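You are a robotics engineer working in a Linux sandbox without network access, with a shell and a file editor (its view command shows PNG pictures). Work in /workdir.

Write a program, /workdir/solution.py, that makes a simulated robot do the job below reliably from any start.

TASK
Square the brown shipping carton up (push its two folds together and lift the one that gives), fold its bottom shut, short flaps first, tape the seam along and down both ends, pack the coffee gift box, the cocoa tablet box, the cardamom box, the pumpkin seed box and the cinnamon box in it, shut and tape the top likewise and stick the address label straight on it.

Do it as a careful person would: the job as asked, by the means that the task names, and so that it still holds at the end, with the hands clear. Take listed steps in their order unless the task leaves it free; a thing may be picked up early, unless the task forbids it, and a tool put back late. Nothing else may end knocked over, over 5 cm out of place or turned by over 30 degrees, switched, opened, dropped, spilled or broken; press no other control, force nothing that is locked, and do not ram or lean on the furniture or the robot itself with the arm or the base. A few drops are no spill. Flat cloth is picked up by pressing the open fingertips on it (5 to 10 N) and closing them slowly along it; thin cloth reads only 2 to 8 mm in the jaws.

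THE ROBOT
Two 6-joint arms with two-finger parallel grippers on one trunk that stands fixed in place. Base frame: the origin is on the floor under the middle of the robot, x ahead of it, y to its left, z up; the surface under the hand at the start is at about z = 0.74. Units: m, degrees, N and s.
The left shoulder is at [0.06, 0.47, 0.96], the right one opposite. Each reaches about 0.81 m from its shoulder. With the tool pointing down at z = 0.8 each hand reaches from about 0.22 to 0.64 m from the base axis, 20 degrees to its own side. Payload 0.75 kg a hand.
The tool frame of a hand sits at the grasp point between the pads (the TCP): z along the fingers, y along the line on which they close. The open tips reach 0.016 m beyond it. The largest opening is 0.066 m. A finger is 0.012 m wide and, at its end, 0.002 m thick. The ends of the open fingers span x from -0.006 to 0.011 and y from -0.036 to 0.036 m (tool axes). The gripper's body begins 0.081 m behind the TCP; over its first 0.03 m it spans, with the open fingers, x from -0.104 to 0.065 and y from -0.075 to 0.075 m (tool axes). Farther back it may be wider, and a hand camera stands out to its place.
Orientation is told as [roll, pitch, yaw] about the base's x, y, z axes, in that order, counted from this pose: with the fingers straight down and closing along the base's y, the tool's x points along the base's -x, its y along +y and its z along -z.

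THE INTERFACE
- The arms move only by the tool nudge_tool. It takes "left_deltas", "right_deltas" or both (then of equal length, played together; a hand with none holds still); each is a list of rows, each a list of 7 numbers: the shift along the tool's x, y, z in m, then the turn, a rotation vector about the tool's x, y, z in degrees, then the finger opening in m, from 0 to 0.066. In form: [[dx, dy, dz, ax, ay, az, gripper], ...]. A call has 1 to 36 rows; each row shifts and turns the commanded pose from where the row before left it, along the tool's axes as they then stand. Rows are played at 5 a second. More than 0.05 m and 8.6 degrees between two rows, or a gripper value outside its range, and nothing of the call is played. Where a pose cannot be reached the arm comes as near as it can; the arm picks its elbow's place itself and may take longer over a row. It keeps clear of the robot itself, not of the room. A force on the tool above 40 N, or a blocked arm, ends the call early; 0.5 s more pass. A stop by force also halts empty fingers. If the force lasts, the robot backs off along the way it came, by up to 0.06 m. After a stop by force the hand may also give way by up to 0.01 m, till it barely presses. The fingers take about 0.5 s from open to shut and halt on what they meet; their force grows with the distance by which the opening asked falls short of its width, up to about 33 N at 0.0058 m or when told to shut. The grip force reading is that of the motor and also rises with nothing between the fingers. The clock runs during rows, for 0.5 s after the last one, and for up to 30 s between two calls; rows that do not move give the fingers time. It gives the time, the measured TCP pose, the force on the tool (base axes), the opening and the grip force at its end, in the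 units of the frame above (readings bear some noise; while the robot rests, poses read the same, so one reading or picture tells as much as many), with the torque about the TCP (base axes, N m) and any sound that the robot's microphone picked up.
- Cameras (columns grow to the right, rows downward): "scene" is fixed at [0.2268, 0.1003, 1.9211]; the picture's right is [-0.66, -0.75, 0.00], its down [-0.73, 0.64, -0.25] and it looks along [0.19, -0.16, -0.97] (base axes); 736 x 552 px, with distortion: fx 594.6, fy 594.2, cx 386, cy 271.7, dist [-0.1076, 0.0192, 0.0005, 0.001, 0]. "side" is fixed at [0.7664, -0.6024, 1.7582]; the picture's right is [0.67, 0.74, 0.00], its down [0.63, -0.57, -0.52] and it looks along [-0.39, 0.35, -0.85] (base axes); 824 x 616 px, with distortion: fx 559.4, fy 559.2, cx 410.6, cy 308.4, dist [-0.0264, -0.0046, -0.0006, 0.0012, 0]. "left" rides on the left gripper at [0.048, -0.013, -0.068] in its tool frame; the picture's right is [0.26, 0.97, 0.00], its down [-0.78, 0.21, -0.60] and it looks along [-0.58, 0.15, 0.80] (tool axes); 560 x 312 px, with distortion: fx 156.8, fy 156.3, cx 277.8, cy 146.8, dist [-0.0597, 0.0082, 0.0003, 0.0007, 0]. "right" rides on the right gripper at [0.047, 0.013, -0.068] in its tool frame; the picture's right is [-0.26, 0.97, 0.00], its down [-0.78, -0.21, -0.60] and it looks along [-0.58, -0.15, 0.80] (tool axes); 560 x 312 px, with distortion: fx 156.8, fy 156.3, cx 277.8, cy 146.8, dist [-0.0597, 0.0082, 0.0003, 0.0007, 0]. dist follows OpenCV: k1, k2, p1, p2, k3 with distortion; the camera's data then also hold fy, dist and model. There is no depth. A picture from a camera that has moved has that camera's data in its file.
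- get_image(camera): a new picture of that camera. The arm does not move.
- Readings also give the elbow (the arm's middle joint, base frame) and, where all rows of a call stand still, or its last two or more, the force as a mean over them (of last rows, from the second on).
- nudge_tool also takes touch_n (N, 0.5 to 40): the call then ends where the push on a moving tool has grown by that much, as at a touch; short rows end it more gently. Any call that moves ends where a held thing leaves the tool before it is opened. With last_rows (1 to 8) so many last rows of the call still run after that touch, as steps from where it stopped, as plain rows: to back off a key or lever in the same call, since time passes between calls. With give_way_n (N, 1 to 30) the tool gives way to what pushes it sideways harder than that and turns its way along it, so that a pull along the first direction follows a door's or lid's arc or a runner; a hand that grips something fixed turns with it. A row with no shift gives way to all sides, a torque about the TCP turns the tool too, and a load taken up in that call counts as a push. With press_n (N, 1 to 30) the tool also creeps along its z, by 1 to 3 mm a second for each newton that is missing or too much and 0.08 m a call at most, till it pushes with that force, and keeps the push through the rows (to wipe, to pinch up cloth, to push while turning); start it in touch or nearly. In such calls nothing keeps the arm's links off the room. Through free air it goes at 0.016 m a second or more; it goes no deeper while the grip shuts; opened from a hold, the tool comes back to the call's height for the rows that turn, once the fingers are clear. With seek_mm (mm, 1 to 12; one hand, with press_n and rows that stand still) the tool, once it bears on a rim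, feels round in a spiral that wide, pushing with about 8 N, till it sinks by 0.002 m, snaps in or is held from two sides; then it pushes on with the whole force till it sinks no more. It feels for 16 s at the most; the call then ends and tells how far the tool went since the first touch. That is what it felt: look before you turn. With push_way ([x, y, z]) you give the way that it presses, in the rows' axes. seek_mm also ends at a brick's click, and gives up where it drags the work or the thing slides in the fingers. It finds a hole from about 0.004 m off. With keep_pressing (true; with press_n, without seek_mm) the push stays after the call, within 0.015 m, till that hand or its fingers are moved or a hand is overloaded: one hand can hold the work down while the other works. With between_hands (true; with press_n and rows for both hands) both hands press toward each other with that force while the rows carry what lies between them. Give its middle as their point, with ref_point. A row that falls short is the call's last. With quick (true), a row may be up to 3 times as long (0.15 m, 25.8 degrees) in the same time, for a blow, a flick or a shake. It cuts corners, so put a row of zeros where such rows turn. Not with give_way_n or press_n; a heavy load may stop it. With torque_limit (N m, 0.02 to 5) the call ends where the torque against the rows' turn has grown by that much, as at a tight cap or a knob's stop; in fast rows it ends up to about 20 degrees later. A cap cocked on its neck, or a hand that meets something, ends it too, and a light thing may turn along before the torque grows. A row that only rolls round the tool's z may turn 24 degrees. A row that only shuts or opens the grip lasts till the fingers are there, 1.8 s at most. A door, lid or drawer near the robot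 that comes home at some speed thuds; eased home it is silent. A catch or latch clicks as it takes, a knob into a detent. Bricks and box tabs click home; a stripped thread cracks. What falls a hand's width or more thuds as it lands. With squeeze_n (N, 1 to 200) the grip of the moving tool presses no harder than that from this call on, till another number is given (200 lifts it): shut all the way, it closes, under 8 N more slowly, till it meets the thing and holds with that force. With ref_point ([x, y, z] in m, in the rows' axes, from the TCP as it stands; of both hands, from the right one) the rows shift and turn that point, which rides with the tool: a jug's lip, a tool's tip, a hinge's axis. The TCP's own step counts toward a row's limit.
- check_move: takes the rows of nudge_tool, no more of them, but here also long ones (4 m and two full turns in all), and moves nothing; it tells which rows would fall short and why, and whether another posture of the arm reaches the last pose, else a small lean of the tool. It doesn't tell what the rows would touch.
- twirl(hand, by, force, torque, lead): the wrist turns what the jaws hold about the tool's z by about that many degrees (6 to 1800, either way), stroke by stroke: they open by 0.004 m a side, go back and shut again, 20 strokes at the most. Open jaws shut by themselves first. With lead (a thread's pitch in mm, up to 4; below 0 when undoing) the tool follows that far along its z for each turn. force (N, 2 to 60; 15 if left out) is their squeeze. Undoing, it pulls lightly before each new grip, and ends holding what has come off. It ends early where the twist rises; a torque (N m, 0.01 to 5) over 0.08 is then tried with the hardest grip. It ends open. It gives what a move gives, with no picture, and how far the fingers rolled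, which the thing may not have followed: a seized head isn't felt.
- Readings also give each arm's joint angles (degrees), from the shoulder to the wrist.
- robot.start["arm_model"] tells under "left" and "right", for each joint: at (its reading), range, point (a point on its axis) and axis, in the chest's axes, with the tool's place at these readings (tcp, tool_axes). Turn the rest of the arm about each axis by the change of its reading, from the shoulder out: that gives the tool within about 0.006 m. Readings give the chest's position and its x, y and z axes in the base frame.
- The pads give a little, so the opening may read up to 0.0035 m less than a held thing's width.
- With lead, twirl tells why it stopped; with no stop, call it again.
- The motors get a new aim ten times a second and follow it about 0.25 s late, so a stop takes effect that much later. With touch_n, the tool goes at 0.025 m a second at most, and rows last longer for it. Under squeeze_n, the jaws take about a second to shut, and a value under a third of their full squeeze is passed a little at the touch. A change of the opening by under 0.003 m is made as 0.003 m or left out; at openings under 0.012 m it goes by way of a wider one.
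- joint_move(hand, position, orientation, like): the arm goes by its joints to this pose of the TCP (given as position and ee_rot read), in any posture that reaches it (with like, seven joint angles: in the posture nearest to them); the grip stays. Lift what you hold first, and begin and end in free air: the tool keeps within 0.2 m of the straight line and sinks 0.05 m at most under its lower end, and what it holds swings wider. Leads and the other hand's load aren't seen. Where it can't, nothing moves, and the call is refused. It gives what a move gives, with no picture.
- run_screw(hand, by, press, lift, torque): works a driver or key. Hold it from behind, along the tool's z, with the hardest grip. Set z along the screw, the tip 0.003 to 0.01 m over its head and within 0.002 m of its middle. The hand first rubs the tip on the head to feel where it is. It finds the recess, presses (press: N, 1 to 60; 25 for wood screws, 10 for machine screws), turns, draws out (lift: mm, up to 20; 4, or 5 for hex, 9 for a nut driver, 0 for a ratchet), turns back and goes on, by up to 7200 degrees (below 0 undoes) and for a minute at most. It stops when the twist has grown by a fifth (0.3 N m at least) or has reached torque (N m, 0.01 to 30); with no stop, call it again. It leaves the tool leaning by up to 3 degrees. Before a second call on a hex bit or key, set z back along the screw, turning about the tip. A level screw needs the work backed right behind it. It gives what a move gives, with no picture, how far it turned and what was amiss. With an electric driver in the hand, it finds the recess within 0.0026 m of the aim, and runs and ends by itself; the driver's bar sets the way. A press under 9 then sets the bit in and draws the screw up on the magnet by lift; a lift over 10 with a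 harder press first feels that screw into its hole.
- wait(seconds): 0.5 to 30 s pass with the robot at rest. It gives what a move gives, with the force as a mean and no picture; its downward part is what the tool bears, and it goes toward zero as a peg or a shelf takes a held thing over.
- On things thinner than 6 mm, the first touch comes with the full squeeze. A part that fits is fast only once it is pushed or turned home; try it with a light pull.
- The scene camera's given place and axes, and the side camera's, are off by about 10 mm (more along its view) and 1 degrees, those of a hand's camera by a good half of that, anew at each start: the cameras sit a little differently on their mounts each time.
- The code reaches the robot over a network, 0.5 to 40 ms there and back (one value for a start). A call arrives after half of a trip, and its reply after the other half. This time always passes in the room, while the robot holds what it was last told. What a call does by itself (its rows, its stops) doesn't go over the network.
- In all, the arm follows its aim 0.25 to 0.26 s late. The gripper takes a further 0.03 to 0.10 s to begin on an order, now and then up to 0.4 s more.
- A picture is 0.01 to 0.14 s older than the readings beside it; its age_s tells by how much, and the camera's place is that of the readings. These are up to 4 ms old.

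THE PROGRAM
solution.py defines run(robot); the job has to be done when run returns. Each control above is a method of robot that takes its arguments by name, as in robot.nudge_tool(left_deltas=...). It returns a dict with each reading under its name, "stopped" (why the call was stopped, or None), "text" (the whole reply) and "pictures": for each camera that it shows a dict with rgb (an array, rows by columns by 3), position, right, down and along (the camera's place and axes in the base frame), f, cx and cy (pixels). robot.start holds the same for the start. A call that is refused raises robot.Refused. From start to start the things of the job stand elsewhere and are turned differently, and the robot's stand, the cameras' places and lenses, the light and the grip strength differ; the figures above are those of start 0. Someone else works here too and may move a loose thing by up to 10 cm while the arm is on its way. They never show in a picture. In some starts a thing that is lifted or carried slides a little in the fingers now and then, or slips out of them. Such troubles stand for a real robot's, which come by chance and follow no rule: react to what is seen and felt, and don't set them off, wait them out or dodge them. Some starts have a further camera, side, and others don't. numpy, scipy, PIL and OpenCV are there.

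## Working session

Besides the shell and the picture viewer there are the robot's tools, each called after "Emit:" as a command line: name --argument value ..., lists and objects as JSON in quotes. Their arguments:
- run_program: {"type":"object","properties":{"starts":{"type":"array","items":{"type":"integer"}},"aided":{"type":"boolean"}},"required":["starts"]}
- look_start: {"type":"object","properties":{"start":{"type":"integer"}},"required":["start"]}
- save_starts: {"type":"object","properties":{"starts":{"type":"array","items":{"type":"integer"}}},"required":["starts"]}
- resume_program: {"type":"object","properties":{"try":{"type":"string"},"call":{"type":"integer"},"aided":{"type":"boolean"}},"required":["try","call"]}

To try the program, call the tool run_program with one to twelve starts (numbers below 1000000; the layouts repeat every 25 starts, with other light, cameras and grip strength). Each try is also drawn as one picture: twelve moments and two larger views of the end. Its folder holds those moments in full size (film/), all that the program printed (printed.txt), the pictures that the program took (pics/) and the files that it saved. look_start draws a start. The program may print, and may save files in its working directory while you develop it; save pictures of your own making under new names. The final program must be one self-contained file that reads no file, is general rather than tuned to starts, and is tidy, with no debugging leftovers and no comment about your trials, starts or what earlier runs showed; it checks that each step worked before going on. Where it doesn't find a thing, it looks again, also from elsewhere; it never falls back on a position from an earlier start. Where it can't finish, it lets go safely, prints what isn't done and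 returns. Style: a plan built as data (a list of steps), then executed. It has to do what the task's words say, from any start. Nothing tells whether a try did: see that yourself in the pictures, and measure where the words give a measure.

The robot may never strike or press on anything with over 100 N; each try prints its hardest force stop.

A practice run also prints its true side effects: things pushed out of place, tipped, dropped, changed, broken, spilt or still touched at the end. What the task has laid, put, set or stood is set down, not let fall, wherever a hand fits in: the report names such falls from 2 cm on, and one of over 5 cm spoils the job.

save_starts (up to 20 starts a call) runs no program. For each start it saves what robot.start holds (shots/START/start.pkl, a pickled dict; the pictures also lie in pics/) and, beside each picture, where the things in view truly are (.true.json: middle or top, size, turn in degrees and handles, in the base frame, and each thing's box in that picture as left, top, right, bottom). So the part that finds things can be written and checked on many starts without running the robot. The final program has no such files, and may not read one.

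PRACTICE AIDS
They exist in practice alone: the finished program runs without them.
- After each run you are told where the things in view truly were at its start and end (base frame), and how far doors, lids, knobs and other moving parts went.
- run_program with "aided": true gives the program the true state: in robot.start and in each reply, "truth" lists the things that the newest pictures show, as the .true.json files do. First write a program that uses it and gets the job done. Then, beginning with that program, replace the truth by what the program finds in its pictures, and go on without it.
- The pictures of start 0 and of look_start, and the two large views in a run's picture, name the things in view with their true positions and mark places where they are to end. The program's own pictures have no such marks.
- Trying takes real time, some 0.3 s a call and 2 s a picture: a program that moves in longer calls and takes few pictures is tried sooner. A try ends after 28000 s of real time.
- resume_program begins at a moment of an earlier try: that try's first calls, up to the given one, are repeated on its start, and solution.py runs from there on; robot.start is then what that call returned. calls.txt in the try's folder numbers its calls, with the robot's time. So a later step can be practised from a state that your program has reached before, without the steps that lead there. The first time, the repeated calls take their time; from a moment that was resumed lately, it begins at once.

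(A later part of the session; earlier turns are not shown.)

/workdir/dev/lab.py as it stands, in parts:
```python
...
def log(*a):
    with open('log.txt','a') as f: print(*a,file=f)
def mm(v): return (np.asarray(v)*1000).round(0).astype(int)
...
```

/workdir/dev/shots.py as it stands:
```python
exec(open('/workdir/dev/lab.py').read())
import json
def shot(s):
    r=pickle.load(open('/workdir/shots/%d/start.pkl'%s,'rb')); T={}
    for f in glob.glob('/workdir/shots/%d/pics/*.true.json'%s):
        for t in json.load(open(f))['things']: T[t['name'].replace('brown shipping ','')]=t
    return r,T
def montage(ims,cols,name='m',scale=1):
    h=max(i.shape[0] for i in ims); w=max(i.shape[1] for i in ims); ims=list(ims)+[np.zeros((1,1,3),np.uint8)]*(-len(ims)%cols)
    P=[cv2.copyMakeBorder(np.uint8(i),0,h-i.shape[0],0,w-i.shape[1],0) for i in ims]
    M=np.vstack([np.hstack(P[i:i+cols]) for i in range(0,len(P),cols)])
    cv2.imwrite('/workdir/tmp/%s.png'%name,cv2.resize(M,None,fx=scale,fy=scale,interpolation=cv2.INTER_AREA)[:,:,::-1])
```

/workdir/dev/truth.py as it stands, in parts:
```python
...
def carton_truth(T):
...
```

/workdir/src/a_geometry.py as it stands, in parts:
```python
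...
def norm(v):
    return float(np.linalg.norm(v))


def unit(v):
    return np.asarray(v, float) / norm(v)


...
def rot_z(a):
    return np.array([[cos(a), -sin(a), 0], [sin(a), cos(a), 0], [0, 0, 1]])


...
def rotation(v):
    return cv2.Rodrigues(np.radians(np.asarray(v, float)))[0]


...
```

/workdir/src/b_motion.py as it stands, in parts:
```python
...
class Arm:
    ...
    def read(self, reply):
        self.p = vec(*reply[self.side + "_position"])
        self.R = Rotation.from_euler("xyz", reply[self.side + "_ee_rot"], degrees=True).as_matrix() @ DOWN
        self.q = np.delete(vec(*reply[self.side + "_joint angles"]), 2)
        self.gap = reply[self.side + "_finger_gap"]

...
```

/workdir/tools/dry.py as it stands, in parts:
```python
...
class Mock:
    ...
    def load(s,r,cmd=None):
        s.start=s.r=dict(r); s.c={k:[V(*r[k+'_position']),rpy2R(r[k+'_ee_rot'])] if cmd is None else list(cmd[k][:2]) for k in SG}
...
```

View /workdir/start0/pics/000_scene.png

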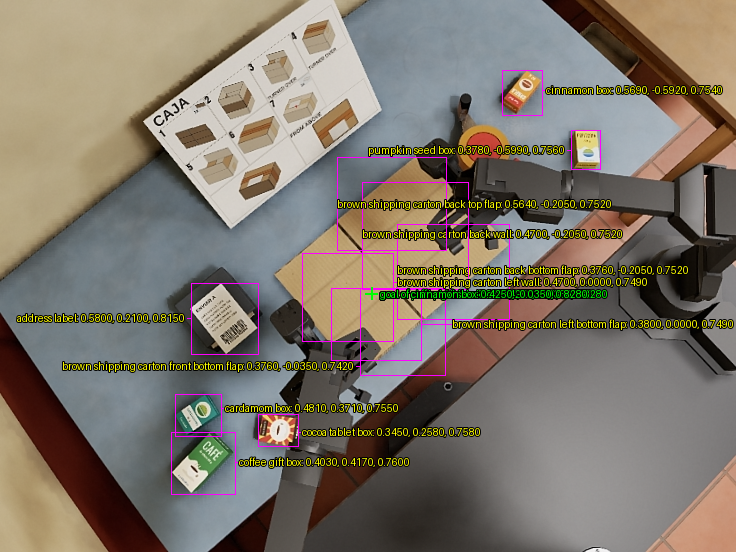

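```bash
cd /workdir && cat > tmp/v.py <<'E'
exec(open('/workdir/dev/shots.py').read())
ims=[]
for s in (0,4,7):
    r,T=shot(s)
    for c in('left','right'): ims.append(r['pictures'][c]['rgb'])
montage(ims,2,scale=1.25)
r,T=shot(0)
for k,v in T.items():
    if 'flap' not in k: print(k,{a:b for a,b in v.items() if a not in('name','box')})
E
python tmp/v.py | cut -c1-330
```

```text
coffee gift box {'centre': [0.403, 0.417, 0.76], 'size': [0.054, 0.1, 0.04], 'yaw': -174.0, 'tilt': 0, 'foot_top_z': [0.74, 0.78]}
carton inside {'top': [0.425, -0.035, 0.828], 'size': [0.228, 0.158], 'yaw': -90.0}
cocoa tablet box {'centre': [0.345, 0.258, 0.758], 'size': [0.052, 0.095, 0.036], 'yaw': -48.0, 'tilt': 0, 'foot_top_z': [0.74, 0.776]}
cardamom box {'centre': [0.481, 0.371, 0.755], 'size': [0.046, 0.07, 0.03], 'yaw': 174.0, 'tilt': 0, 'foot_top_z': [0.74, 0.77]}
pumpkin seed box {'centre': [0.378, -0.599, 0.756], 'size': [0.048, 0.075, 0.032], 'yaw': -132.0, 'tilt': 0, 'foot_top_z': [0.74, 0.772]}
cinnamon box {'centre': [0.569, -0.592, 0.754], 'size': [0.04, 0.09, 0.028], 'yaw': 11.0, 'tilt': 0, 'foot_top_z': [0.74, 0.768]}
address label {'centre': [0.58, 0.21, 0.815], 'size': [0.076, 0.114, 0.0], 'yaw': -90.0, 'tilt': 0, 'foot_top_z': [0.814, 0.816]}
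carton back wall {'centre': [0.47, -0.205, 0.752], 'moves': 'turns', 'axis': [-1.0, 0.0, 0.0], 'pivot': [0.47, -0.325, 0.75], 'now': 178.0, 'shut_open': [90.0, 0.0]}
carton right wall {'centre': [0.47, -0.24, 0.745], 'moves': 'turns', 'axis': [-1.0, 0.0, 0.0], 'pivot': [0.47, -0.155, 0.743], 'now': 2.0, 'shut_open': [90.0, 0.0]}
carton left wall {'centre': [0.47, 0.0, 0.749], 'moves': 'turns', 'axis': [-1.0, 0.0, 0.0], 'pivot': [0.47, -0.085, 0.75], 'now': 2.0, 'shut_open': [90.0, 0.0]}
```

View /workdir/tmp/m.png

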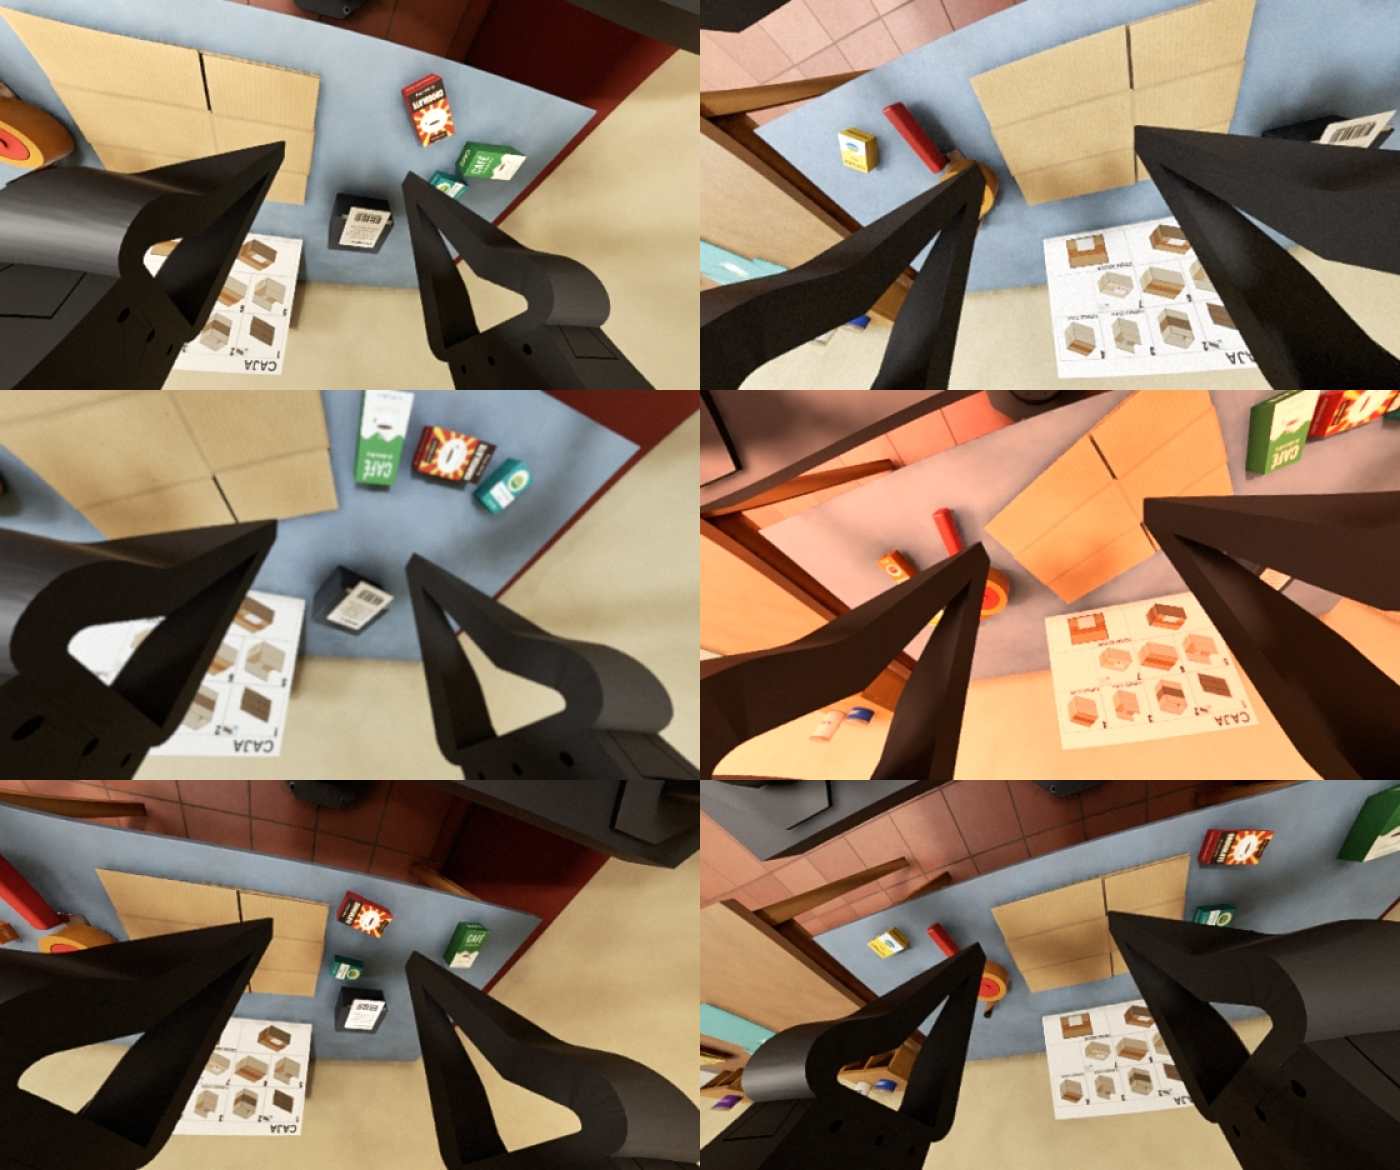

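```bash
cd /workdir && cat > src/c_sight.py <<'E'


# --------------------------------------------------------------------------- pictures

TABLE_GRID = np.array([(x, y, TABLE) for x in np.arange(0.3, 0.72, 0.01) for y in np.arange(-0.65, 0.65, 0.01)])


def moved(points, change, pivot):
    """Points shifted by change[:3] and turned by change[3:] about the pivot."""
    return (points - pivot) @ rotation(change[3:6]).T + pivot + change[:3]


def ramp(value, low, high):
    return np.clip((value - low) / (high - low), 0, 1)


def block(centre, axes, half):
    """A cuboid as four rows: its centre and its three half edges."""
    return np.vstack([centre, (axes * half).T])


def covers(blocks, eye, points):
    """Whether the ray from the eye through each point meets any of the blocks."""
    hit = np.zeros(len(points), bool)
    for centre, inverse in zip(blocks[:, 0], np.linalg.inv(blocks[:, 1:])):
        start, way = (eye - centre) @ inverse, (points - eye) @ inverse + 1e-12
        ends = (np.array([-1, 1])[:, None, None] - start) / way
        hit |= np.maximum(ends.min(0).max(1), 0) < ends.max(0).min(1)
    return hit


class View:
    """One picture, its camera, and its colours told relative to the blue of the table."""

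    def __init__(self, picture):
        self.rgb = picture["rgb"].astype(np.float32)
        self.position = vec(*picture["position"])
        self.axes = np.array([picture["right"], picture["down"], picture["along"]], float)
        self.focal = vec(picture["f"], picture.get("fy", picture["f"]))
        self.centre = vec(picture["cx"], picture["cy"])
        self.dist = vec(*picture.get("dist", [0] * 5))
        self.screens = np.zeros((0, 4, 3))  # blocks that stand for the arms
        self.tint = self.light = None

    def move(self, change, pivot):
        self.position = moved(self.position, change, pivot)
        self.axes = self.axes @ rotation(change[3:6]).T

    def project(self, points):
        local = (np.asarray(points) - self.position) @ self.axes.T
        x, y = np.clip(local[..., :2] / np.maximum(local[..., 2:], 1e-3), -3.5, 3.5).T
        k1, k2, p1, p2, k3 = self.dist
        r = x * x + y * y
        radial = 1 + r * (k1 + r * (k2 + r * k3))
        return np.array([x * radial + 2 * p1 * x * y + p2 * (r + 2 * x * x),
                         y * radial + p1 * (r + 2 * y * y) + 2 * p2 * x * y]).T * self.focal + self.centre

    def rays(self, pixels):
        ideal = ((np.asarray(pixels, float) - self.centre) / self.focal).reshape(-1, 1, 2)
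        plain = cv2.undistortPointsIter(ideal, np.eye(3), self.dist, None, None, (cv2.TERM_CRITERIA_COUNT, 20, 0))
        return np.insert(plain[:, 0], 2, 1, axis=1) @ self.axes

    def on_level(self, pixels, z):
        rays = self.rays(pixels)
        return self.position + rays * ((z - self.position[2]) / rays[:, 2:])

    def shows(self, points, border=2):
        pixels = self.project(points)
        inside = ((pixels > border) & (pixels < vec(*self.rgb.shape[1::-1]) - 1 - border)).all(-1)
        return inside & ((points - self.position) @ self.axes[2] > 0.02) & ~covers(self.screens, self.position, points)

    def sample(self, image, pixels):
        """The image's values at pixels, given as an array of rows of points."""
        return cv2.remap(np.asarray(image, np.float32), np.asarray(pixels, np.float32), None, cv2.INTER_LINEAR)

    def balance(self, table=None):
        """Tell each pixel's tint (log red and log blue over green) and light relative to the table's; returns these."""
        logs = np.log(cv2.GaussianBlur(self.rgb, (0, 0), 0.7) + 8)
        colours = np.dstack([logs[..., 0] - logs[..., 1], logs[..., 2] - logs[..., 1], logs.mean(2)])
        if table is None:
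            seen = self.sample(colours, self.project(TABLE_GRID[self.shows(TABLE_GRID)])[None])[0]
            seen = seen[seen[:, 2] > np.percentile(seen[:, 2], 90) - 0.8]
            blueness = seen[:, 1] - seen[:, 0]
            table = np.median(seen[blueness > np.percentile(blueness, 85) - 0.15], axis=0)
        self.tint, self.light = colours[..., :2] - table[:2], colours[..., 2] - table[2]
        return table

    def colour(self, name):
        """How much each pixel is of the named colour, from 0 to 1."""
        red, blue, light = self.tint[..., 0], self.tint[..., 1], self.light
        warmth = red - blue
        if name == "table":
            return ramp(np.hypot(red, blue), 0.26, 0.14) * ramp(light, -1.1, -0.8) * ramp(light, 0.45, 0.3)
        if name == "thing":
            return 1 - self.colour("table")
        if name == "card":
            return ramp(warmth, 0.3, 0.45) * ramp(warmth, 1.6, 1.35) * ramp(blue + 0.6 * red, 0.05, -0.05) \
                * ramp(red, -0.05, 0.05) * ramp(light, -1.5, -1.2)


class Edges:
    """Points of a shape's outline in one view, each with the place where the picture shows that edge."""

    def __init__(self, view, blocks, colour, reach, spacing=0.008):
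        self.view = view
        index, local, along = [], [], []
        for number, lengths in enumerate(np.linalg.norm(blocks[:, 1:], axis=2)):
            for axis, count in enumerate((2 * lengths / spacing).astype(int)):
                for corner in ((1, 1), (1, -1), (-1, 1), (-1, -1)):
                    local += [(1, *corner[:axis], (2 * k + 1) / count - 1, *corner[axis:]) for k in range(count)]
                index += [number] * 4 * count
                along += [axis + 1] * 4 * count
        self.index, self.local = np.array(index), np.array(local)
        points, tangents = self.points(blocks), blocks[self.index, along]
        rays = points - view.position
        aside = np.cross(rays, tangents)
        aside *= (np.linalg.norm(rays, axis=1) / np.linalg.norm(aside, axis=1) / view.focal[0])[:, None] * 0.4
        this, that = (covers(blocks, view.position, points + way * aside) for way in (1, -1))
        keep = (this != that) & view.shows(points, 5)
        self.index, self.local, self.expected = self.index[keep], self.local[keep], int(keep.sum())
        self.normals = self.places = np.zeros((0, 2))
        if self.expected:
            points, aside = points[keep], (aside * np.where(this, -1, 1)[:, None])[keep]
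            pixels = view.project(points)
            normals = (view.project(points + 0.01 * tangents[keep]) - pixels)[:, ::-1] * (1, -1)
            normals *= (np.sign((normals * (view.project(points + aside) - pixels)).sum(1))
                        / np.linalg.norm(normals, axis=1))[:, None]
            self.search(pixels, normals, colour, reach)

    def points(self, blocks):
        return np.einsum("nk,nkd->nd", self.local, blocks[self.index])

    def search(self, pixels, normals, colour, reach):
        """Look along the normals for where the colour gives way to the table's."""
        view, offsets = self.view, np.arange(-reach - 5, reach + 5.1, 0.5)
        lines = pixels[:, None] + offsets[:, None] * normals[:, None]
        inside, outside = (ndimage.uniform_filter1d(view.sample(view.colour(name), lines), 5, axis=1)
                           for name in (colour, "table"))
        merit = inside[:, 5:-15] * outside[:, 15:-5] * (1 - 0.5 * outside[:, 5:-15])
        best = np.argmax(merit * (1 - 0.25 * np.abs(offsets[10:-10]) / reach)
                         + 0.1 * (outside[:, 12:-8] - outside[:, 8:-12]), axis=1)
        rows = np.arange(len(best))
        profile = view.sample(view.rgb, lines)[rows[:, None], best[:, None] + np.arange(4, 17)]
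        inner, outer = profile[:, :2].mean(1), profile[:, -2:].mean(1)
        contrast = inner - outer
        share = np.einsum("nkc,nc->nk", profile - outer[:, None], contrast) / ((contrast ** 2).sum(1)[:, None] + 1)
        offset = offsets[best + 10] - 3.25 + 0.5 * np.clip(share, 0, 1).sum(1)
        found = (merit[rows, best] > 0.45) & (np.linalg.norm(contrast, axis=1) > 12)
        self.index, self.local, self.normals = self.index[found], self.local[found], normals[found]
        self.places = (pixels + offset[:, None] * normals)[found]

    def misses(self, points):
        """By how many pixels the points lie outside the edges found for them."""
        return ((self.view.project(points) - self.places) * self.normals).sum(1)
E
cat > src/d_things.py <<'E'


# --------------------------------------------------------------------------- the things of the job

LENGTH, WIDTH, FLAP, SHEET = 0.24, 0.17, 0.085, 0.0035  # the carton
LONG_HINGE, SHORT_HINGE = 0.051, 0.047  # from the middle of the walls
BOXES = {"coffee": (0.1, 0.054, 0.04), "cocoa": (0.095, 0.052, 0.036), "cardamom": (0.07, 0.046, 0.03),
         "pumpkin": (0.075, 0.048, 0.032), "cinnamon": (0.09, 0.04, 0.028)}


def carton_blocks(origin, axes, opening, flaps=None):
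    """Walls and flaps; x runs from bottom to top, y along the front wall and z toward the back wall."""
    side = vec(0, -cos(opening), sin(opening))
    blocks = []
    for name, middle, along, half, hinge in (
            ("front", 0 * Y, Y, LENGTH / 2, LONG_HINGE), ("back", WIDTH * side, -Y, LENGTH / 2, LONG_HINGE),
            ("right", (WIDTH * side - LENGTH * Y) / 2, -side, WIDTH / 2, SHORT_HINGE),
            ("left", (WIDTH * side + LENGTH * Y) / 2, side, WIDTH / 2, SHORT_HINGE)):
        inward = np.cross(X, along)
        middle = origin + axes @ (middle + SHEET / 2 * Z)
        blocks.append(block(middle, axes @ np.column_stack([X, along, inward]), (hinge, half, SHEET / 2)))
        for end, way in (("bottom", -X), ("top", X)):
            angle = (flaps or {}).get((name, end), 0)
            out = way * cos(angle) + inward * sin(angle)
            blocks.append(block(middle + axes @ (hinge * way + FLAP / 2 * out),
                                axes @ np.column_stack([out, along, np.cross(out, along)]),
                                (FLAP / 2, half - 0.002, SHEET / 2)))
    return np.array(blocks)


def box_blocks(name, x, y, yaw):
    half = vec(*BOXES[name]) / 2
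    return block(vec(x, y, TABLE + half[2]), rot_z(yaw), half)[None]
E
cat > tmp/cal.py <<'E'
exec(open('/workdir/dev/shots.py').read())
import time
NAMES={'coffee':'coffee gift box','cocoa':'cocoa tablet box','cardamom':'cardamom box','pumpkin':'pumpkin seed box','cinnamon':'cinnamon box'}
def trueshapes(T):
    C=carton_truth(T); S=[(carton_blocks(C['t'],C['R'],C['th']),'card')]
    for k,n in NAMES.items():
        if n in T: S.append((box_blocks(k,*T[n]['centre'][:2],T[n]['yaw']+90),'thing'))
    return S
def fitcam(V,S,pivot,reaches,sig):
    tot=np.zeros(6); v0=copy.copy(V)
    for reach in reaches:
        E=[(Edges(V,b,c,reach),b) for b,c in S]; P=[e.points(b) for e,b in E]
        def res(x):
            V.position,V.axes=v0.position,v0.axes; V.move(x,pivot)
            return np.concatenate([e.misses(p) for (e,b),p in zip(E,P)]+[x/sig*.5])
        r=least_squares(res,tot,loss='cauchy',f_scale=max(.5,reach/6),x_scale=sig); tot=r.x; res(tot)
    m=r.fun[:-6]
    return tot,E,(len(m),sum(e.expected for e,b in E),np.median(np.abs(m)),np.median(m))
def draw(V,E,k=2):
    im=cv2.resize(np.uint8(V.rgb),None,fx=k,fy=k,interpolation=cv2.INTER_CUBIC)
    for e,b in E:
        if not len(e.places): continue
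        for p,q in zip(V.project(e.points(b)),e.places):
            cv2.circle(im,tuple(((q+.5)*k).astype(int)),1,(0,255,0),-1); cv2.circle(im,tuple(((p+.5)*k).astype(int)),0,(255,0,255),-1)
    return im
if __name__=='__main__':
  ims=[]; out=[]
  for s in range(int(sys.argv[1]),int(sys.argv[2])):
    r,T=shot(s); S=trueshapes(T)
    for c in('left','right'):
        V=View(r['pictures'][c]); V.balance(); a=Arm(c); a.read(r); t0=time.time()
        x,E,st=fitcam(V,S,a.p,(25,15,8,4,3),vec(.01,.01,.01,4,4,4)); ims.append(draw(V,E,1))
        print(s,c,mm(x[:3]),x[3:].round(1),np.round(st,2),'%.1fs'%(time.time()-t0))
  montage(ims[:12],3)
E
python tmp/cal.py 0 12
```

```text
0 left [-5  1  3] [ 1.  -1.4 -2. ] [397.   469.     0.21   0.06] 0.2s
0 right [  9  -6 -10] [-1.1  1.  -2. ] [272.   351.     0.18  -0.04] 0.2s
1 left [ 4 -2 -1] [2.8 0.4 1.1] [221.   288.     0.31   0.06] 0.3s
1 right [1 1 2] [-0.8 -1.2 -1.1] [268.   497.     0.16  -0.01] 0.3s
2 left [ 10   6 -12] [-0.4  0.5  1.5] [246.  372.    0.4   0.1] 0.3s
2 right [ 32 -58 -23] [12.7 -3.2  9.9] [111.   196.     0.58  -0.15] 0.3s
3 left [ 2 -1 -2] [ 1.7 -4.1 -5.4] [415.   493.     0.22   0.08] 0.3s
3 right [-1  5 -3] [ 2.2 -1.3 -1.7] [321.   434.     0.17  -0.05] 0.3s
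4 left [ 4  5 -1] [ 4.4 -3.1  0.7] [222.   270.     0.22   0.01] 0.3s
4 right [ 9 -5 -9] [ 2.2 -0.4 -1.1] [250.   390.     0.22  -0.05] 0.3s
5 left [5 7 1] [ 1.5  0.8 -2.6] [394.   502.     0.2    0.07] 0.3s
5 right [ 3 -1 -4] [-1.3  0.5  1. ] [306.   417.     0.21  -0.05] 0.3s
6 left [ 1 -6  8] [ 1.8 -3.2  1. ] [231.   316.     0.34   0.16] 0.3s
6 right [-3  1  6] [ 0.9  2.8 -1.8] [317.   449.     0.16  -0.01] 0.3s
7 left [ 5  6 -6] [ 3.6 -1.8 -2.6] [376.   436.     0.18   0.05] 0.3s
7 right [ 1 10  5] [-0.1 -2.3 -1.1] [408.   499.     0.21   0.  ] 0.3s
8 left [-6 -2  3] [-2.7  1.3  0. ] [406.   508.     0.23   0.08] 0.3s
8 right [-2 -4  7] [0.1 2.3 0.8] [372.   534.     0.19  -0.01] 0.3s
9 left [-2  6 -2] [-0.2  1.7 -2.5] [425.   498.     0.25   0.08] 0.3s
9 right [-3  7  5] [ 0.3  0.6 -2.6] [377.   470.     0.16   0.  ] 0.3s
10 left [6 6 3] [ 3.  -0.4 -0.4] [398.   477.     0.2    0.08] 0.3s
10 right [-10   4   9] [ 0.3  0.2 -3.6] [432.   491.     0.22   0.  ] 0.3s
11 left [-5 -2  0] [-1.7  1.2  4.1] [317.   325.     0.27   0.03] 0.2s
11 right [-1  5  5] [ 1.2  0.3 -0.9] [30.   48.    0.1   0.08] 0.2s
```

View /workdir/tmp/m.png

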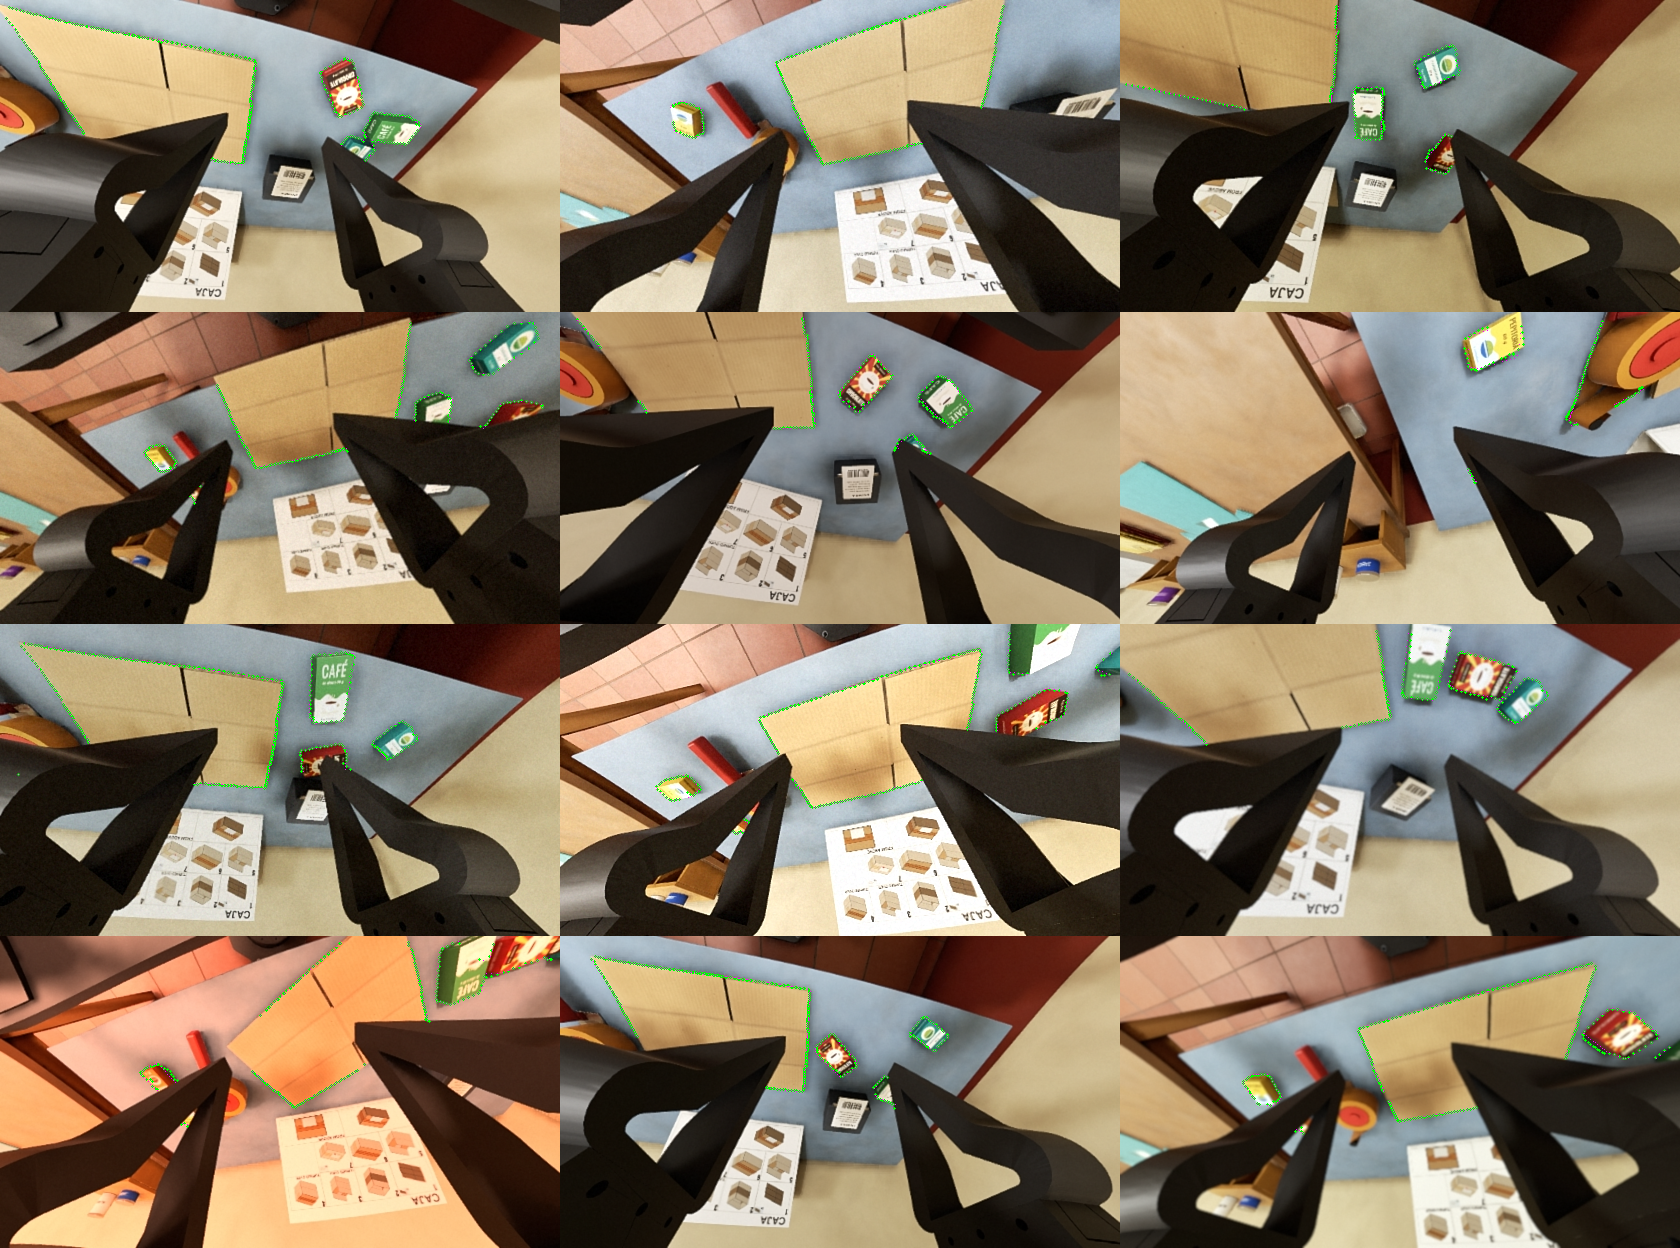

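```bash
cd /workdir && cat > tmp/cal2.py <<'E'
__name__='x'; exec(open('/workdir/tmp/cal.py').read())
def apex(V,a,k,P):
    tool=lambda v:a.p+a.R@v
    tip,back=V.project(np.array([tool(P*(1,k,1)),tool(P*(1,k,1)+vec(.012,.006*k,-.03))]))
    d=unit(tip-back); yy,xx=np.mgrid[:V.light.shape[0],:V.light.shape[1]]
    near=np.hypot(xx-tip[0],yy-tip[1])<40
    g=np.exp(V.light); lo=np.percentile(g[near],8); lab,n=ndimage.label((g<lo+.25*(np.percentile(g[near],60)-lo))&near)
    if not n: return tip*np.nan
    m=lab==np.argmax(np.bincount(lab[lab>0])); s=(xx*d[0]+yy*d[1]); w=m*np.clip(s-s[m].max()+1.5,0,None)
    return vec((xx*w).sum(),(yy*w).sum())/w.sum()
O={'left':[],'right':[]}; ims=[]
for s in range(80):
    r,T=shot(s); S=trueshapes(T)
    for c in O:
        V=View(r['pictures'][c]); V.balance(); a=Arm(c); a.read(r); P=vec(-.005,.034,.016)
        px=np.array([apex(V,a,k,P) for k in(-1,1)]); rays=V.rays(px)@a.R; cam=(V.position-a.p)@a.R
        if s<12:
            im=np.uint8(V.rgb).copy()
            for p in px: cv2.circle(im,tuple(p.astype(int)),1,(0,255,0),-1)
            ims.append(im[80:180,180:380])
        x,E,st=fitcam(V,S,a.p,(25,15,8,4,3),vec(.01,.01,.01,4,4,4))
        O[c].append(dict(s=s,px=px,rays=rays,cam=cam,x=x,st=st,R=a.R,p=a.p,q=a.q,gap=a.gap,V=(V.position,V.axes)))
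pickle.dump(O,open('tmp/cal2.pkl','wb')); montage(ims,6)
E
python tmp/cal2.py; cat > tmp/cal3.py <<'E'
exec(open('/workdir/dev/shots.py').read())
O=pickle.load(open('tmp/cal2.pkl','rb'))
for c,L in O.items():
    print(c,'cam',np.mean([o['cam'] for o in L],0),np.std([o['cam'] for o in L],0))
    # apex points: median ray cut with z=.016
    P=np.array([[o['cam']+r*(.016-o['cam'][2])/r[2] for r in o['rays']] for o in L]); M=np.nanmedian(P,0); print(' apex',M.round(4))
    D=[]
    for o in L:
        A=np.zeros((3,3)); b=np.zeros(3)
        for r,p in zip(o['rays'],M): u=unit(r); N=np.eye(3)-np.outer(u,u); A+=N; b+=N@p
        cam=np.linalg.solve(A,b); miss=norm(np.cross(unit(o['rays'][0]),M[0]-cam)); dm=cam-o['cam']; x=o['x']
        tipe=x[:3]-rotation(x[3:])@o['R']@dm
        if o['st'][0]>200 and o['st'][2]<.32 and miss<.001: D.append(np.r_[dm*1000,x[:3]*1000,tipe*1000,x[3:]])
    D=np.array(D); print(len(D)); print(' mean',D.mean(0).round(1)); print(' std ',D.std(0).round(1)); print(' mad ',(1.48*np.median(np.abs(D-np.median(D,0)),0)).round(1)); print(np.corrcoef(D[:,6:].T).round(2))
E
python tmp/cal3.py
```

```text
left cam [ 0.0476 -0.0125 -0.0688] [0.0006 0.0006 0.0003]
 apex [[ 0.0059 -0.0327  0.016 ]
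 [-0.0009  0.0326  0.016 ]]
12
 mean [ 1.9  1.7 -0.2  0.9  2.9 -3.1  2.7  1.1 -3.3  1.3  0.   0.3]
 std  [ 9.   6.3 10.2  5.2  4.5  7.   7.6  6.9 12.9  1.3  1.8  2.1]
 mad  [ 4.3  3.7 10.6  5.   4.2  8.4  2.2  5.6  1.3  1.8  0.8  0.8]
[[ 1.   -0.73 -0.98 -0.27  0.16  0.07]
 [-0.73  1.    0.84  0.45  0.33  0.21]
 [-0.98  0.84  1.    0.39 -0.06  0.  ]
 [-0.27  0.45  0.39  1.   -0.25 -0.12]
 [ 0.16  0.33 -0.06 -0.25  1.    0.76]
 [ 0.07  0.21  0.   -0.12  0.76  1.  ]]
right cam [ 0.0475  0.0125 -0.0676] [0.0004 0.0004 0.0003]
 apex [[ 0.0019 -0.032   0.016 ]
 [ 0.0063  0.0334  0.016 ]]
57
 mean [-1.9  0.1  1.6  1.4  1.2  1.5 -0.5  1.1  3.2 -0.1 -0.  -1. ]
 std  [4.8 3.3 5.7 5.4 5.2 6.3 2.8 4.  1.9 1.7 1.6 1.8]
 mad  [5.  3.1 5.9 4.9 5.2 7.  2.7 4.4 1.6 1.5 1.6 1.5]
[[ 1.   -0.71 -0.36 -0.78  0.2   0.37]
 [-0.71  1.   -0.13  0.54 -0.64 -0.37]
 [-0.36 -0.13  1.    0.44  0.44 -0.29]
 [-0.78  0.54  0.44  1.    0.2  -0.32]
 [ 0.2  -0.64  0.44  0.2   1.    0.14]
 [ 0.37 -0.37 -0.29 -0.32  0.14  1.  ]]
```

View /workdir/tmp/m.png

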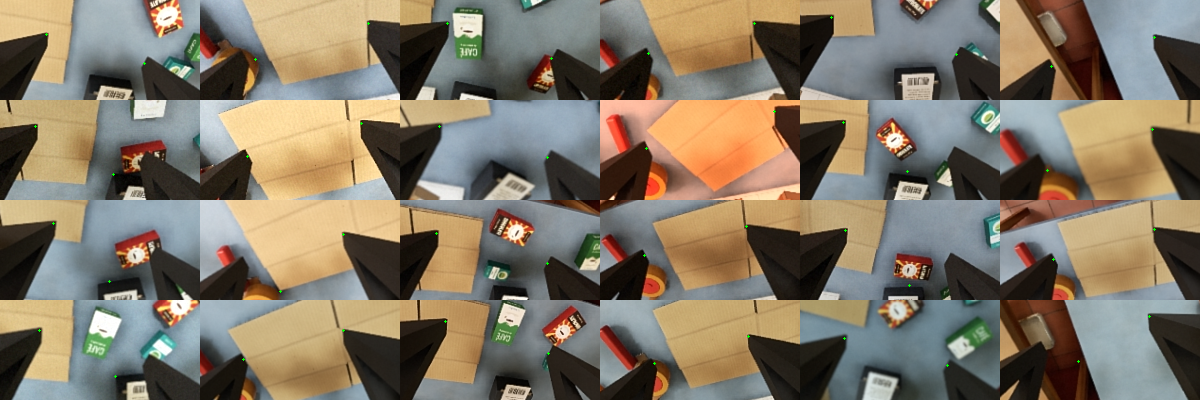

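```bash
cd /workdir && cat > tmp/v.py <<'E'
exec(open('/workdir/dev/shots.py').read())
ims=[]
for s,c in ((0,'left'),(1,'right')):
    r,T=shot(s); V=View(r['pictures'][c]); a=Arm(c); a.read(r)
    im=np.uint8(255*(V.rgb/255)**.5); im=cv2.resize(im,None,fx=4,fy=4,interpolation=cv2.INTER_CUBIC)
    for k in(-1,1):
        P=np.array([(-.006-.33*.04,k*.033,-.024),(-.006,k*.033,.016),(.006,k*.033,.016),(.006+.33*.04,k*.033,-.024),(.006+.33*.04,k*.049,-.024),(.006,k*.035,.016),(-.006,k*.035,.016),(-.006-.33*.04,k*.049,-.024)])
        cv2.polylines(im,[np.int32((V.project(a.p+P@a.R.T)+.5)*4)],False,(0,255,0))
    ims.append(im[90*4:230*4,130*4:430*4])
montage(ims,1)
E
python tmp/v.py
```

```text
(no output)
```

View /workdir/tmp/m.png

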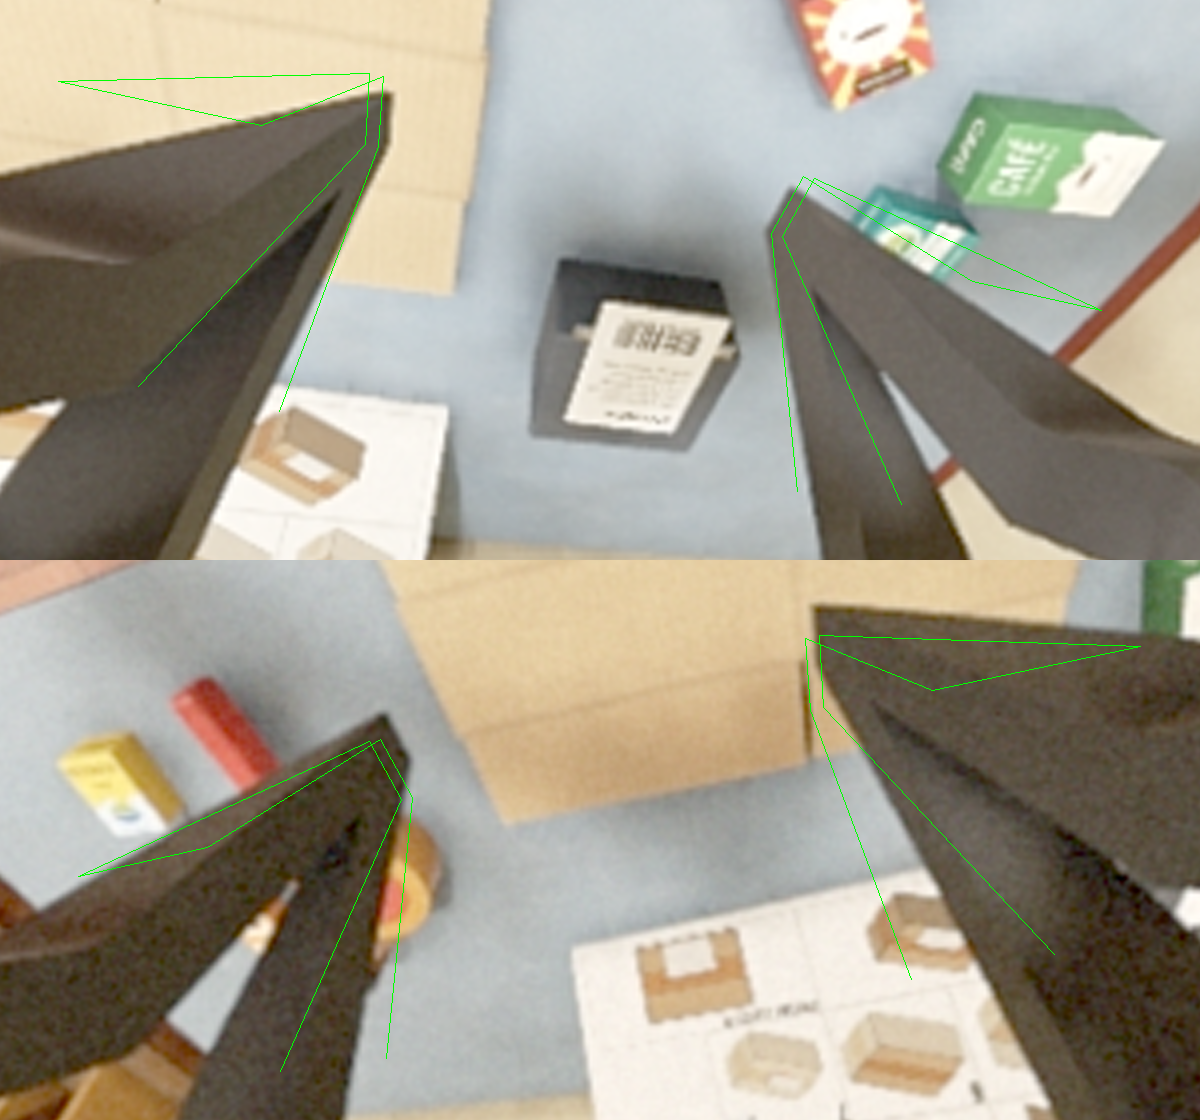

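```bash
cd /workdir && python - <<'E'
s=open('src/c_sight.py').read()
i=s.index('class Edges:')
s=s[:i]+'''class Edges:
    """The places where a picture shows the edges that are expected at some points."""

    def __init__(self, view, points, tangents, outward, colours, reach):
        pixels = view.project(points)
        normals = (view.project(points + 0.01 * tangents) - pixels)[:, ::-1] * (1, -1)
        normals *= (np.sign((normals * (view.project(points + outward) - pixels)).sum(1))
                    / np.linalg.norm(normals, axis=1))[:, None]
        offsets = np.arange(-reach - 5, reach + 5.1, 0.5)
        lines = pixels[:, None] + offsets[:, None] * normals[:, None]
        inside, outside = (ndimage.uniform_filter1d(view.sample(view.colour(name), lines), 5, axis=1) for name in colours)
        merit = inside[:, 5:-15] * outside[:, 15:-5] * (1 - 0.5 * outside[:, 5:-15])
        best = np.argmax(merit * (1 - 0.25 * np.abs(offsets[10:-10]) / reach)
                         + 0.1 * (outside[:, 12:-8] - outside[:, 8:-12]), axis=1)
        rows = np.arange(len(best))
        profile = view.sample(view.rgb, lines)[rows[:, None], best[:, None] + np.arange(4, 17)]
        inner, outer = profile[:, :2].mean(1), profile[:, -2:].mean(1)
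        contrast = inner - outer
        share = np.einsum("nkc,nc->nk", profile - outer[:, None], contrast) / ((contrast ** 2).sum(1)[:, None] + 1)
        offset = offsets[best + 10] - 3.25 + 0.5 * np.clip(share, 0, 1).sum(1)
        self.found = (merit[rows, best] > 0.45) & (np.linalg.norm(contrast, axis=1) > 12)
        self.view, self.normals = view, normals[self.found]
        self.places = (pixels + offset[:, None] * normals)[self.found]

    def misses(self, points):
        """By how many pixels the points lie outside the edges found for them."""
        return ((self.view.project(points[self.found]) - self.places) * self.normals).sum(1)


class Outline:
    """Points along the outline that a shape made of blocks has in one view."""

    def __init__(self, view, blocks, spacing=0.008):
        index, local, along = [], [], []
        for number, lengths in enumerate(np.linalg.norm(blocks[:, 1:], axis=2)):
            for axis, count in enumerate((2 * lengths / spacing).astype(int)):
                for corner in ((1, 1), (1, -1), (-1, 1), (-1, -1)):
                    local += [(1, *corner[:axis], (2 * k + 1) / count - 1, *corner[axis:]) for k in range(count)]
                index += [number] * 4 * count
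                along += [axis + 1] * 4 * count
        self.index, self.local = np.array(index), np.array(local)
        points, tangents = self.points(blocks), blocks[self.index, along]
        rays = points - view.position
        aside = np.cross(rays, tangents)
        aside *= (np.linalg.norm(rays, axis=1) / np.linalg.norm(aside, axis=1) / view.focal[0])[:, None] * 0.4
        this, that = (covers(blocks, view.position, points + way * aside) for way in (1, -1))
        keep = (this != that) & view.shows(points, 5)
        self.index, self.local = self.index[keep], self.local[keep]
        self.tangents, self.outward = tangents[keep], (aside * np.where(this, -1, 1)[:, None])[keep]

    def points(self, blocks):
        return np.einsum("nk,nkd->nd", self.local, blocks[self.index])
'''
s=s.replace('''        if name == "thing":''','''        if name == "dark":
            return ramp(light, -0.55, -0.85)
        if name == "bright":
            return 1 - self.colour("dark")
        if name == "thing":''')
open('src/c_sight.py','w').write(s)
s=open('tmp/cal.py').read()
s=s.replace("E=[(Edges(V,b,c,reach),b) for b,c in S]; P=[e.points(b) for e,b in E]","O=[(Outline(V,b),b,c) for b,c in S]; E=[(Edges(V,o.points(b),o.tangents,o.outward,(c,'table'),reach),o.points(b)) for o,b,c in O if len(o.index)]; P=[p for e,p in E]").replace("sum(e.expected for e,b in E)","sum(len(p) for p in P)").replace("V.project(e.points(b))","V.project(b[e.found])")
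open('tmp/cal.py','w').write(s)
E
cat > tmp/cal4.py <<'E'
__name__='x'; exec(open('/workdir/tmp/cal.py').read())
O=pickle.load(open('tmp/cal2.pkl','rb'))
def poly(m,k):  # m: 2x7
    ax,ay,bx,by,cx,dx,dy=m
    return np.array([(ax,k*ay,-.009),(bx,k*by,.016),(cx,k*.033,.016),(dx,k*dy,-.024)])
W=np.vstack([np.eye(4)[i]*(1-f)+np.eye(4)[i+1]*f for i,fs in enumerate((np.linspace(0,.9,12),np.linspace(.25,.75,4),np.linspace(.08,1,14))) for f in fs])
SEG=np.repeat([0,1,2],[12,4,14])
def fingers(M,a):
    P=[poly(m,k) for m,k in zip(M,(a.sign,-a.sign))]
    pts=np.vstack([W@p for p in P]); tg=np.vstack([np.diff(p,axis=0)[SEG] for p in P]); out=np.vstack([(W@p-p.mean(0))*.05 for p in P])
    return a.p+pts@a.R.T,tg@a.R.T,out@a.R.T
M=np.array([[.014,.045,.006,.034,-.006,-.019,.033]]*2)
VS=[]
for c in O:
    for s in range(80):
        r,T=shot(s); V=View(r['pictures'][c]); V.balance(); a=Arm(c); a.read(r); VS.append([c,s,V,a,np.zeros(6),V.position,V.axes,None])
SIG=vec(.005,.005,.005,.5,.5,.5)
def setv(v,x): V=v[2]; V.position,V.axes=v[5],v[6]; V.move(np.r_[v[3].R@x[:3],v[3].R@x[3:]],v[5])
for it in range(4):
    for v in VS:
        for reach in((22,12,5) if it==0 else (4,)):
            setv(v,v[4]); P,t,o=fingers(M,v[3]); e=Edges(v[2],P,t,o,('dark','bright'),reach)
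            def res(x): setv(v,x); return np.r_[e.misses(P),x/SIG*.7]
            r=least_squares(res,v[4],loss='cauchy',f_scale=max(.5,reach/6),x_scale=SIG); v[4]=r.x; v[7]=e; err=np.abs(r.fun[:-6])
        v[8:]=[(err<.8).sum()]
    G=[v for v in VS if v[8]>=30]
    mir=lambda v:vec(1,v[3].sign,1,v[3].sign,1,v[3].sign)
    mean=np.mean([v[4]*mir(v) for v in G],0)
    for v in VS: v[4]=v[4]-mean*mir(v); setv(v,v[4])
    r=least_squares(lambda m:np.concatenate([v[7].misses(fingers(m.reshape(2,7),v[3])[0]) for v in G]+[(m-M.ravel())*200]),M.ravel(),loss='cauchy',f_scale=.7,x_scale=.001); M=r.x.reshape(2,7)
    print(it,len(G),np.median(np.abs(r.fun)).round(2),np.median([v[8] for v in VS]),(mean*[1000,1000,1000,1,1,1]).round(1))
print(M.round(4))
for c in O:
    D=[]
    for v in VS:
        o=O[c][v[1]]
        if v[0]==c and v[8]>=36 and o['st'][0]>200 and o['st'][2]<.32:
            x=o['x']; D.append(np.r_[v[4][:3]*1000,v[4][3:],(x[:3]-rotation(x[3:])@o['R']@v[4][:3])*1000,x[3:]])
    D=np.array(D); print(c,len(D)); print(' mean',D.mean(0).round(1)); print(' std ',D.std(0).round(1)); print(np.corrcoef(D[:,6:].T).round(2))
E
time python tmp/cal4.py
```

```text
0 40 1.05 27.0 [-1.7 -9.2 13.8 -5.2 -4.6 -2.7]
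1 156 0.4 46.5 [-0.1 -0.1 -7.5  0.2  3.  -0. ]
2 158 0.13 54.0 [-0.2  0.9 -0.6  0.5  0.3  0.3]
3 158 0.11 56.0 [-0.   0.1  0.   0.1  0.   0.1]
[[ 0.0143  0.0415  0.0084  0.0325 -0.0028 -0.017   0.0368]
 [ 0.0155  0.0352  0.008   0.0325 -0.0024 -0.0016  0.0267]]
left 65
 mean [ 0.9 -0.7  0.3 -0.1  0.1 -0.   0.1  1.9  0.3  0.9 -0.2 -0. ]
 std  [3.5 3.  5.2 0.5 0.6 0.4 2.9 3.7 1.2 2.1 1.8 2.7]
[[ 1.    0.37  0.12  0.75 -0.17 -0.08]
 [ 0.37  1.    0.41  0.33  0.49  0.27]
 [ 0.12  0.41  1.   -0.06  0.44  0.21]
 [ 0.75  0.33 -0.06  1.   -0.41 -0.16]
 [-0.17  0.49  0.44 -0.41  1.    0.5 ]
 [-0.08  0.27  0.21 -0.16  0.5   1.  ]]
right 70
 mean [-0.2 -0.3 -0.9 -0.1 -0.  -0.   0.8  1.2  0.8 -0.1  0.1 -0.9]
 std  [3.7 3.  6.1 0.5 0.7 0.4 2.9 4.3 2.3 1.8 1.7 1.9]
[[ 1.   -0.61 -0.35 -0.69  0.21  0.3 ]
 [-0.61  1.   -0.07  0.6  -0.57 -0.39]
 [-0.35 -0.07  1.    0.38  0.34 -0.22]
 [-0.69  0.6   0.38  1.    0.21 -0.36]
 [ 0.21 -0.57  0.34  0.21  1.    0.17]
 [ 0.3  -0.39 -0.22 -0.36  0.17  1.  ]]
real	0m41.707s
user	0m42.375s
sys	0m3.928s
```

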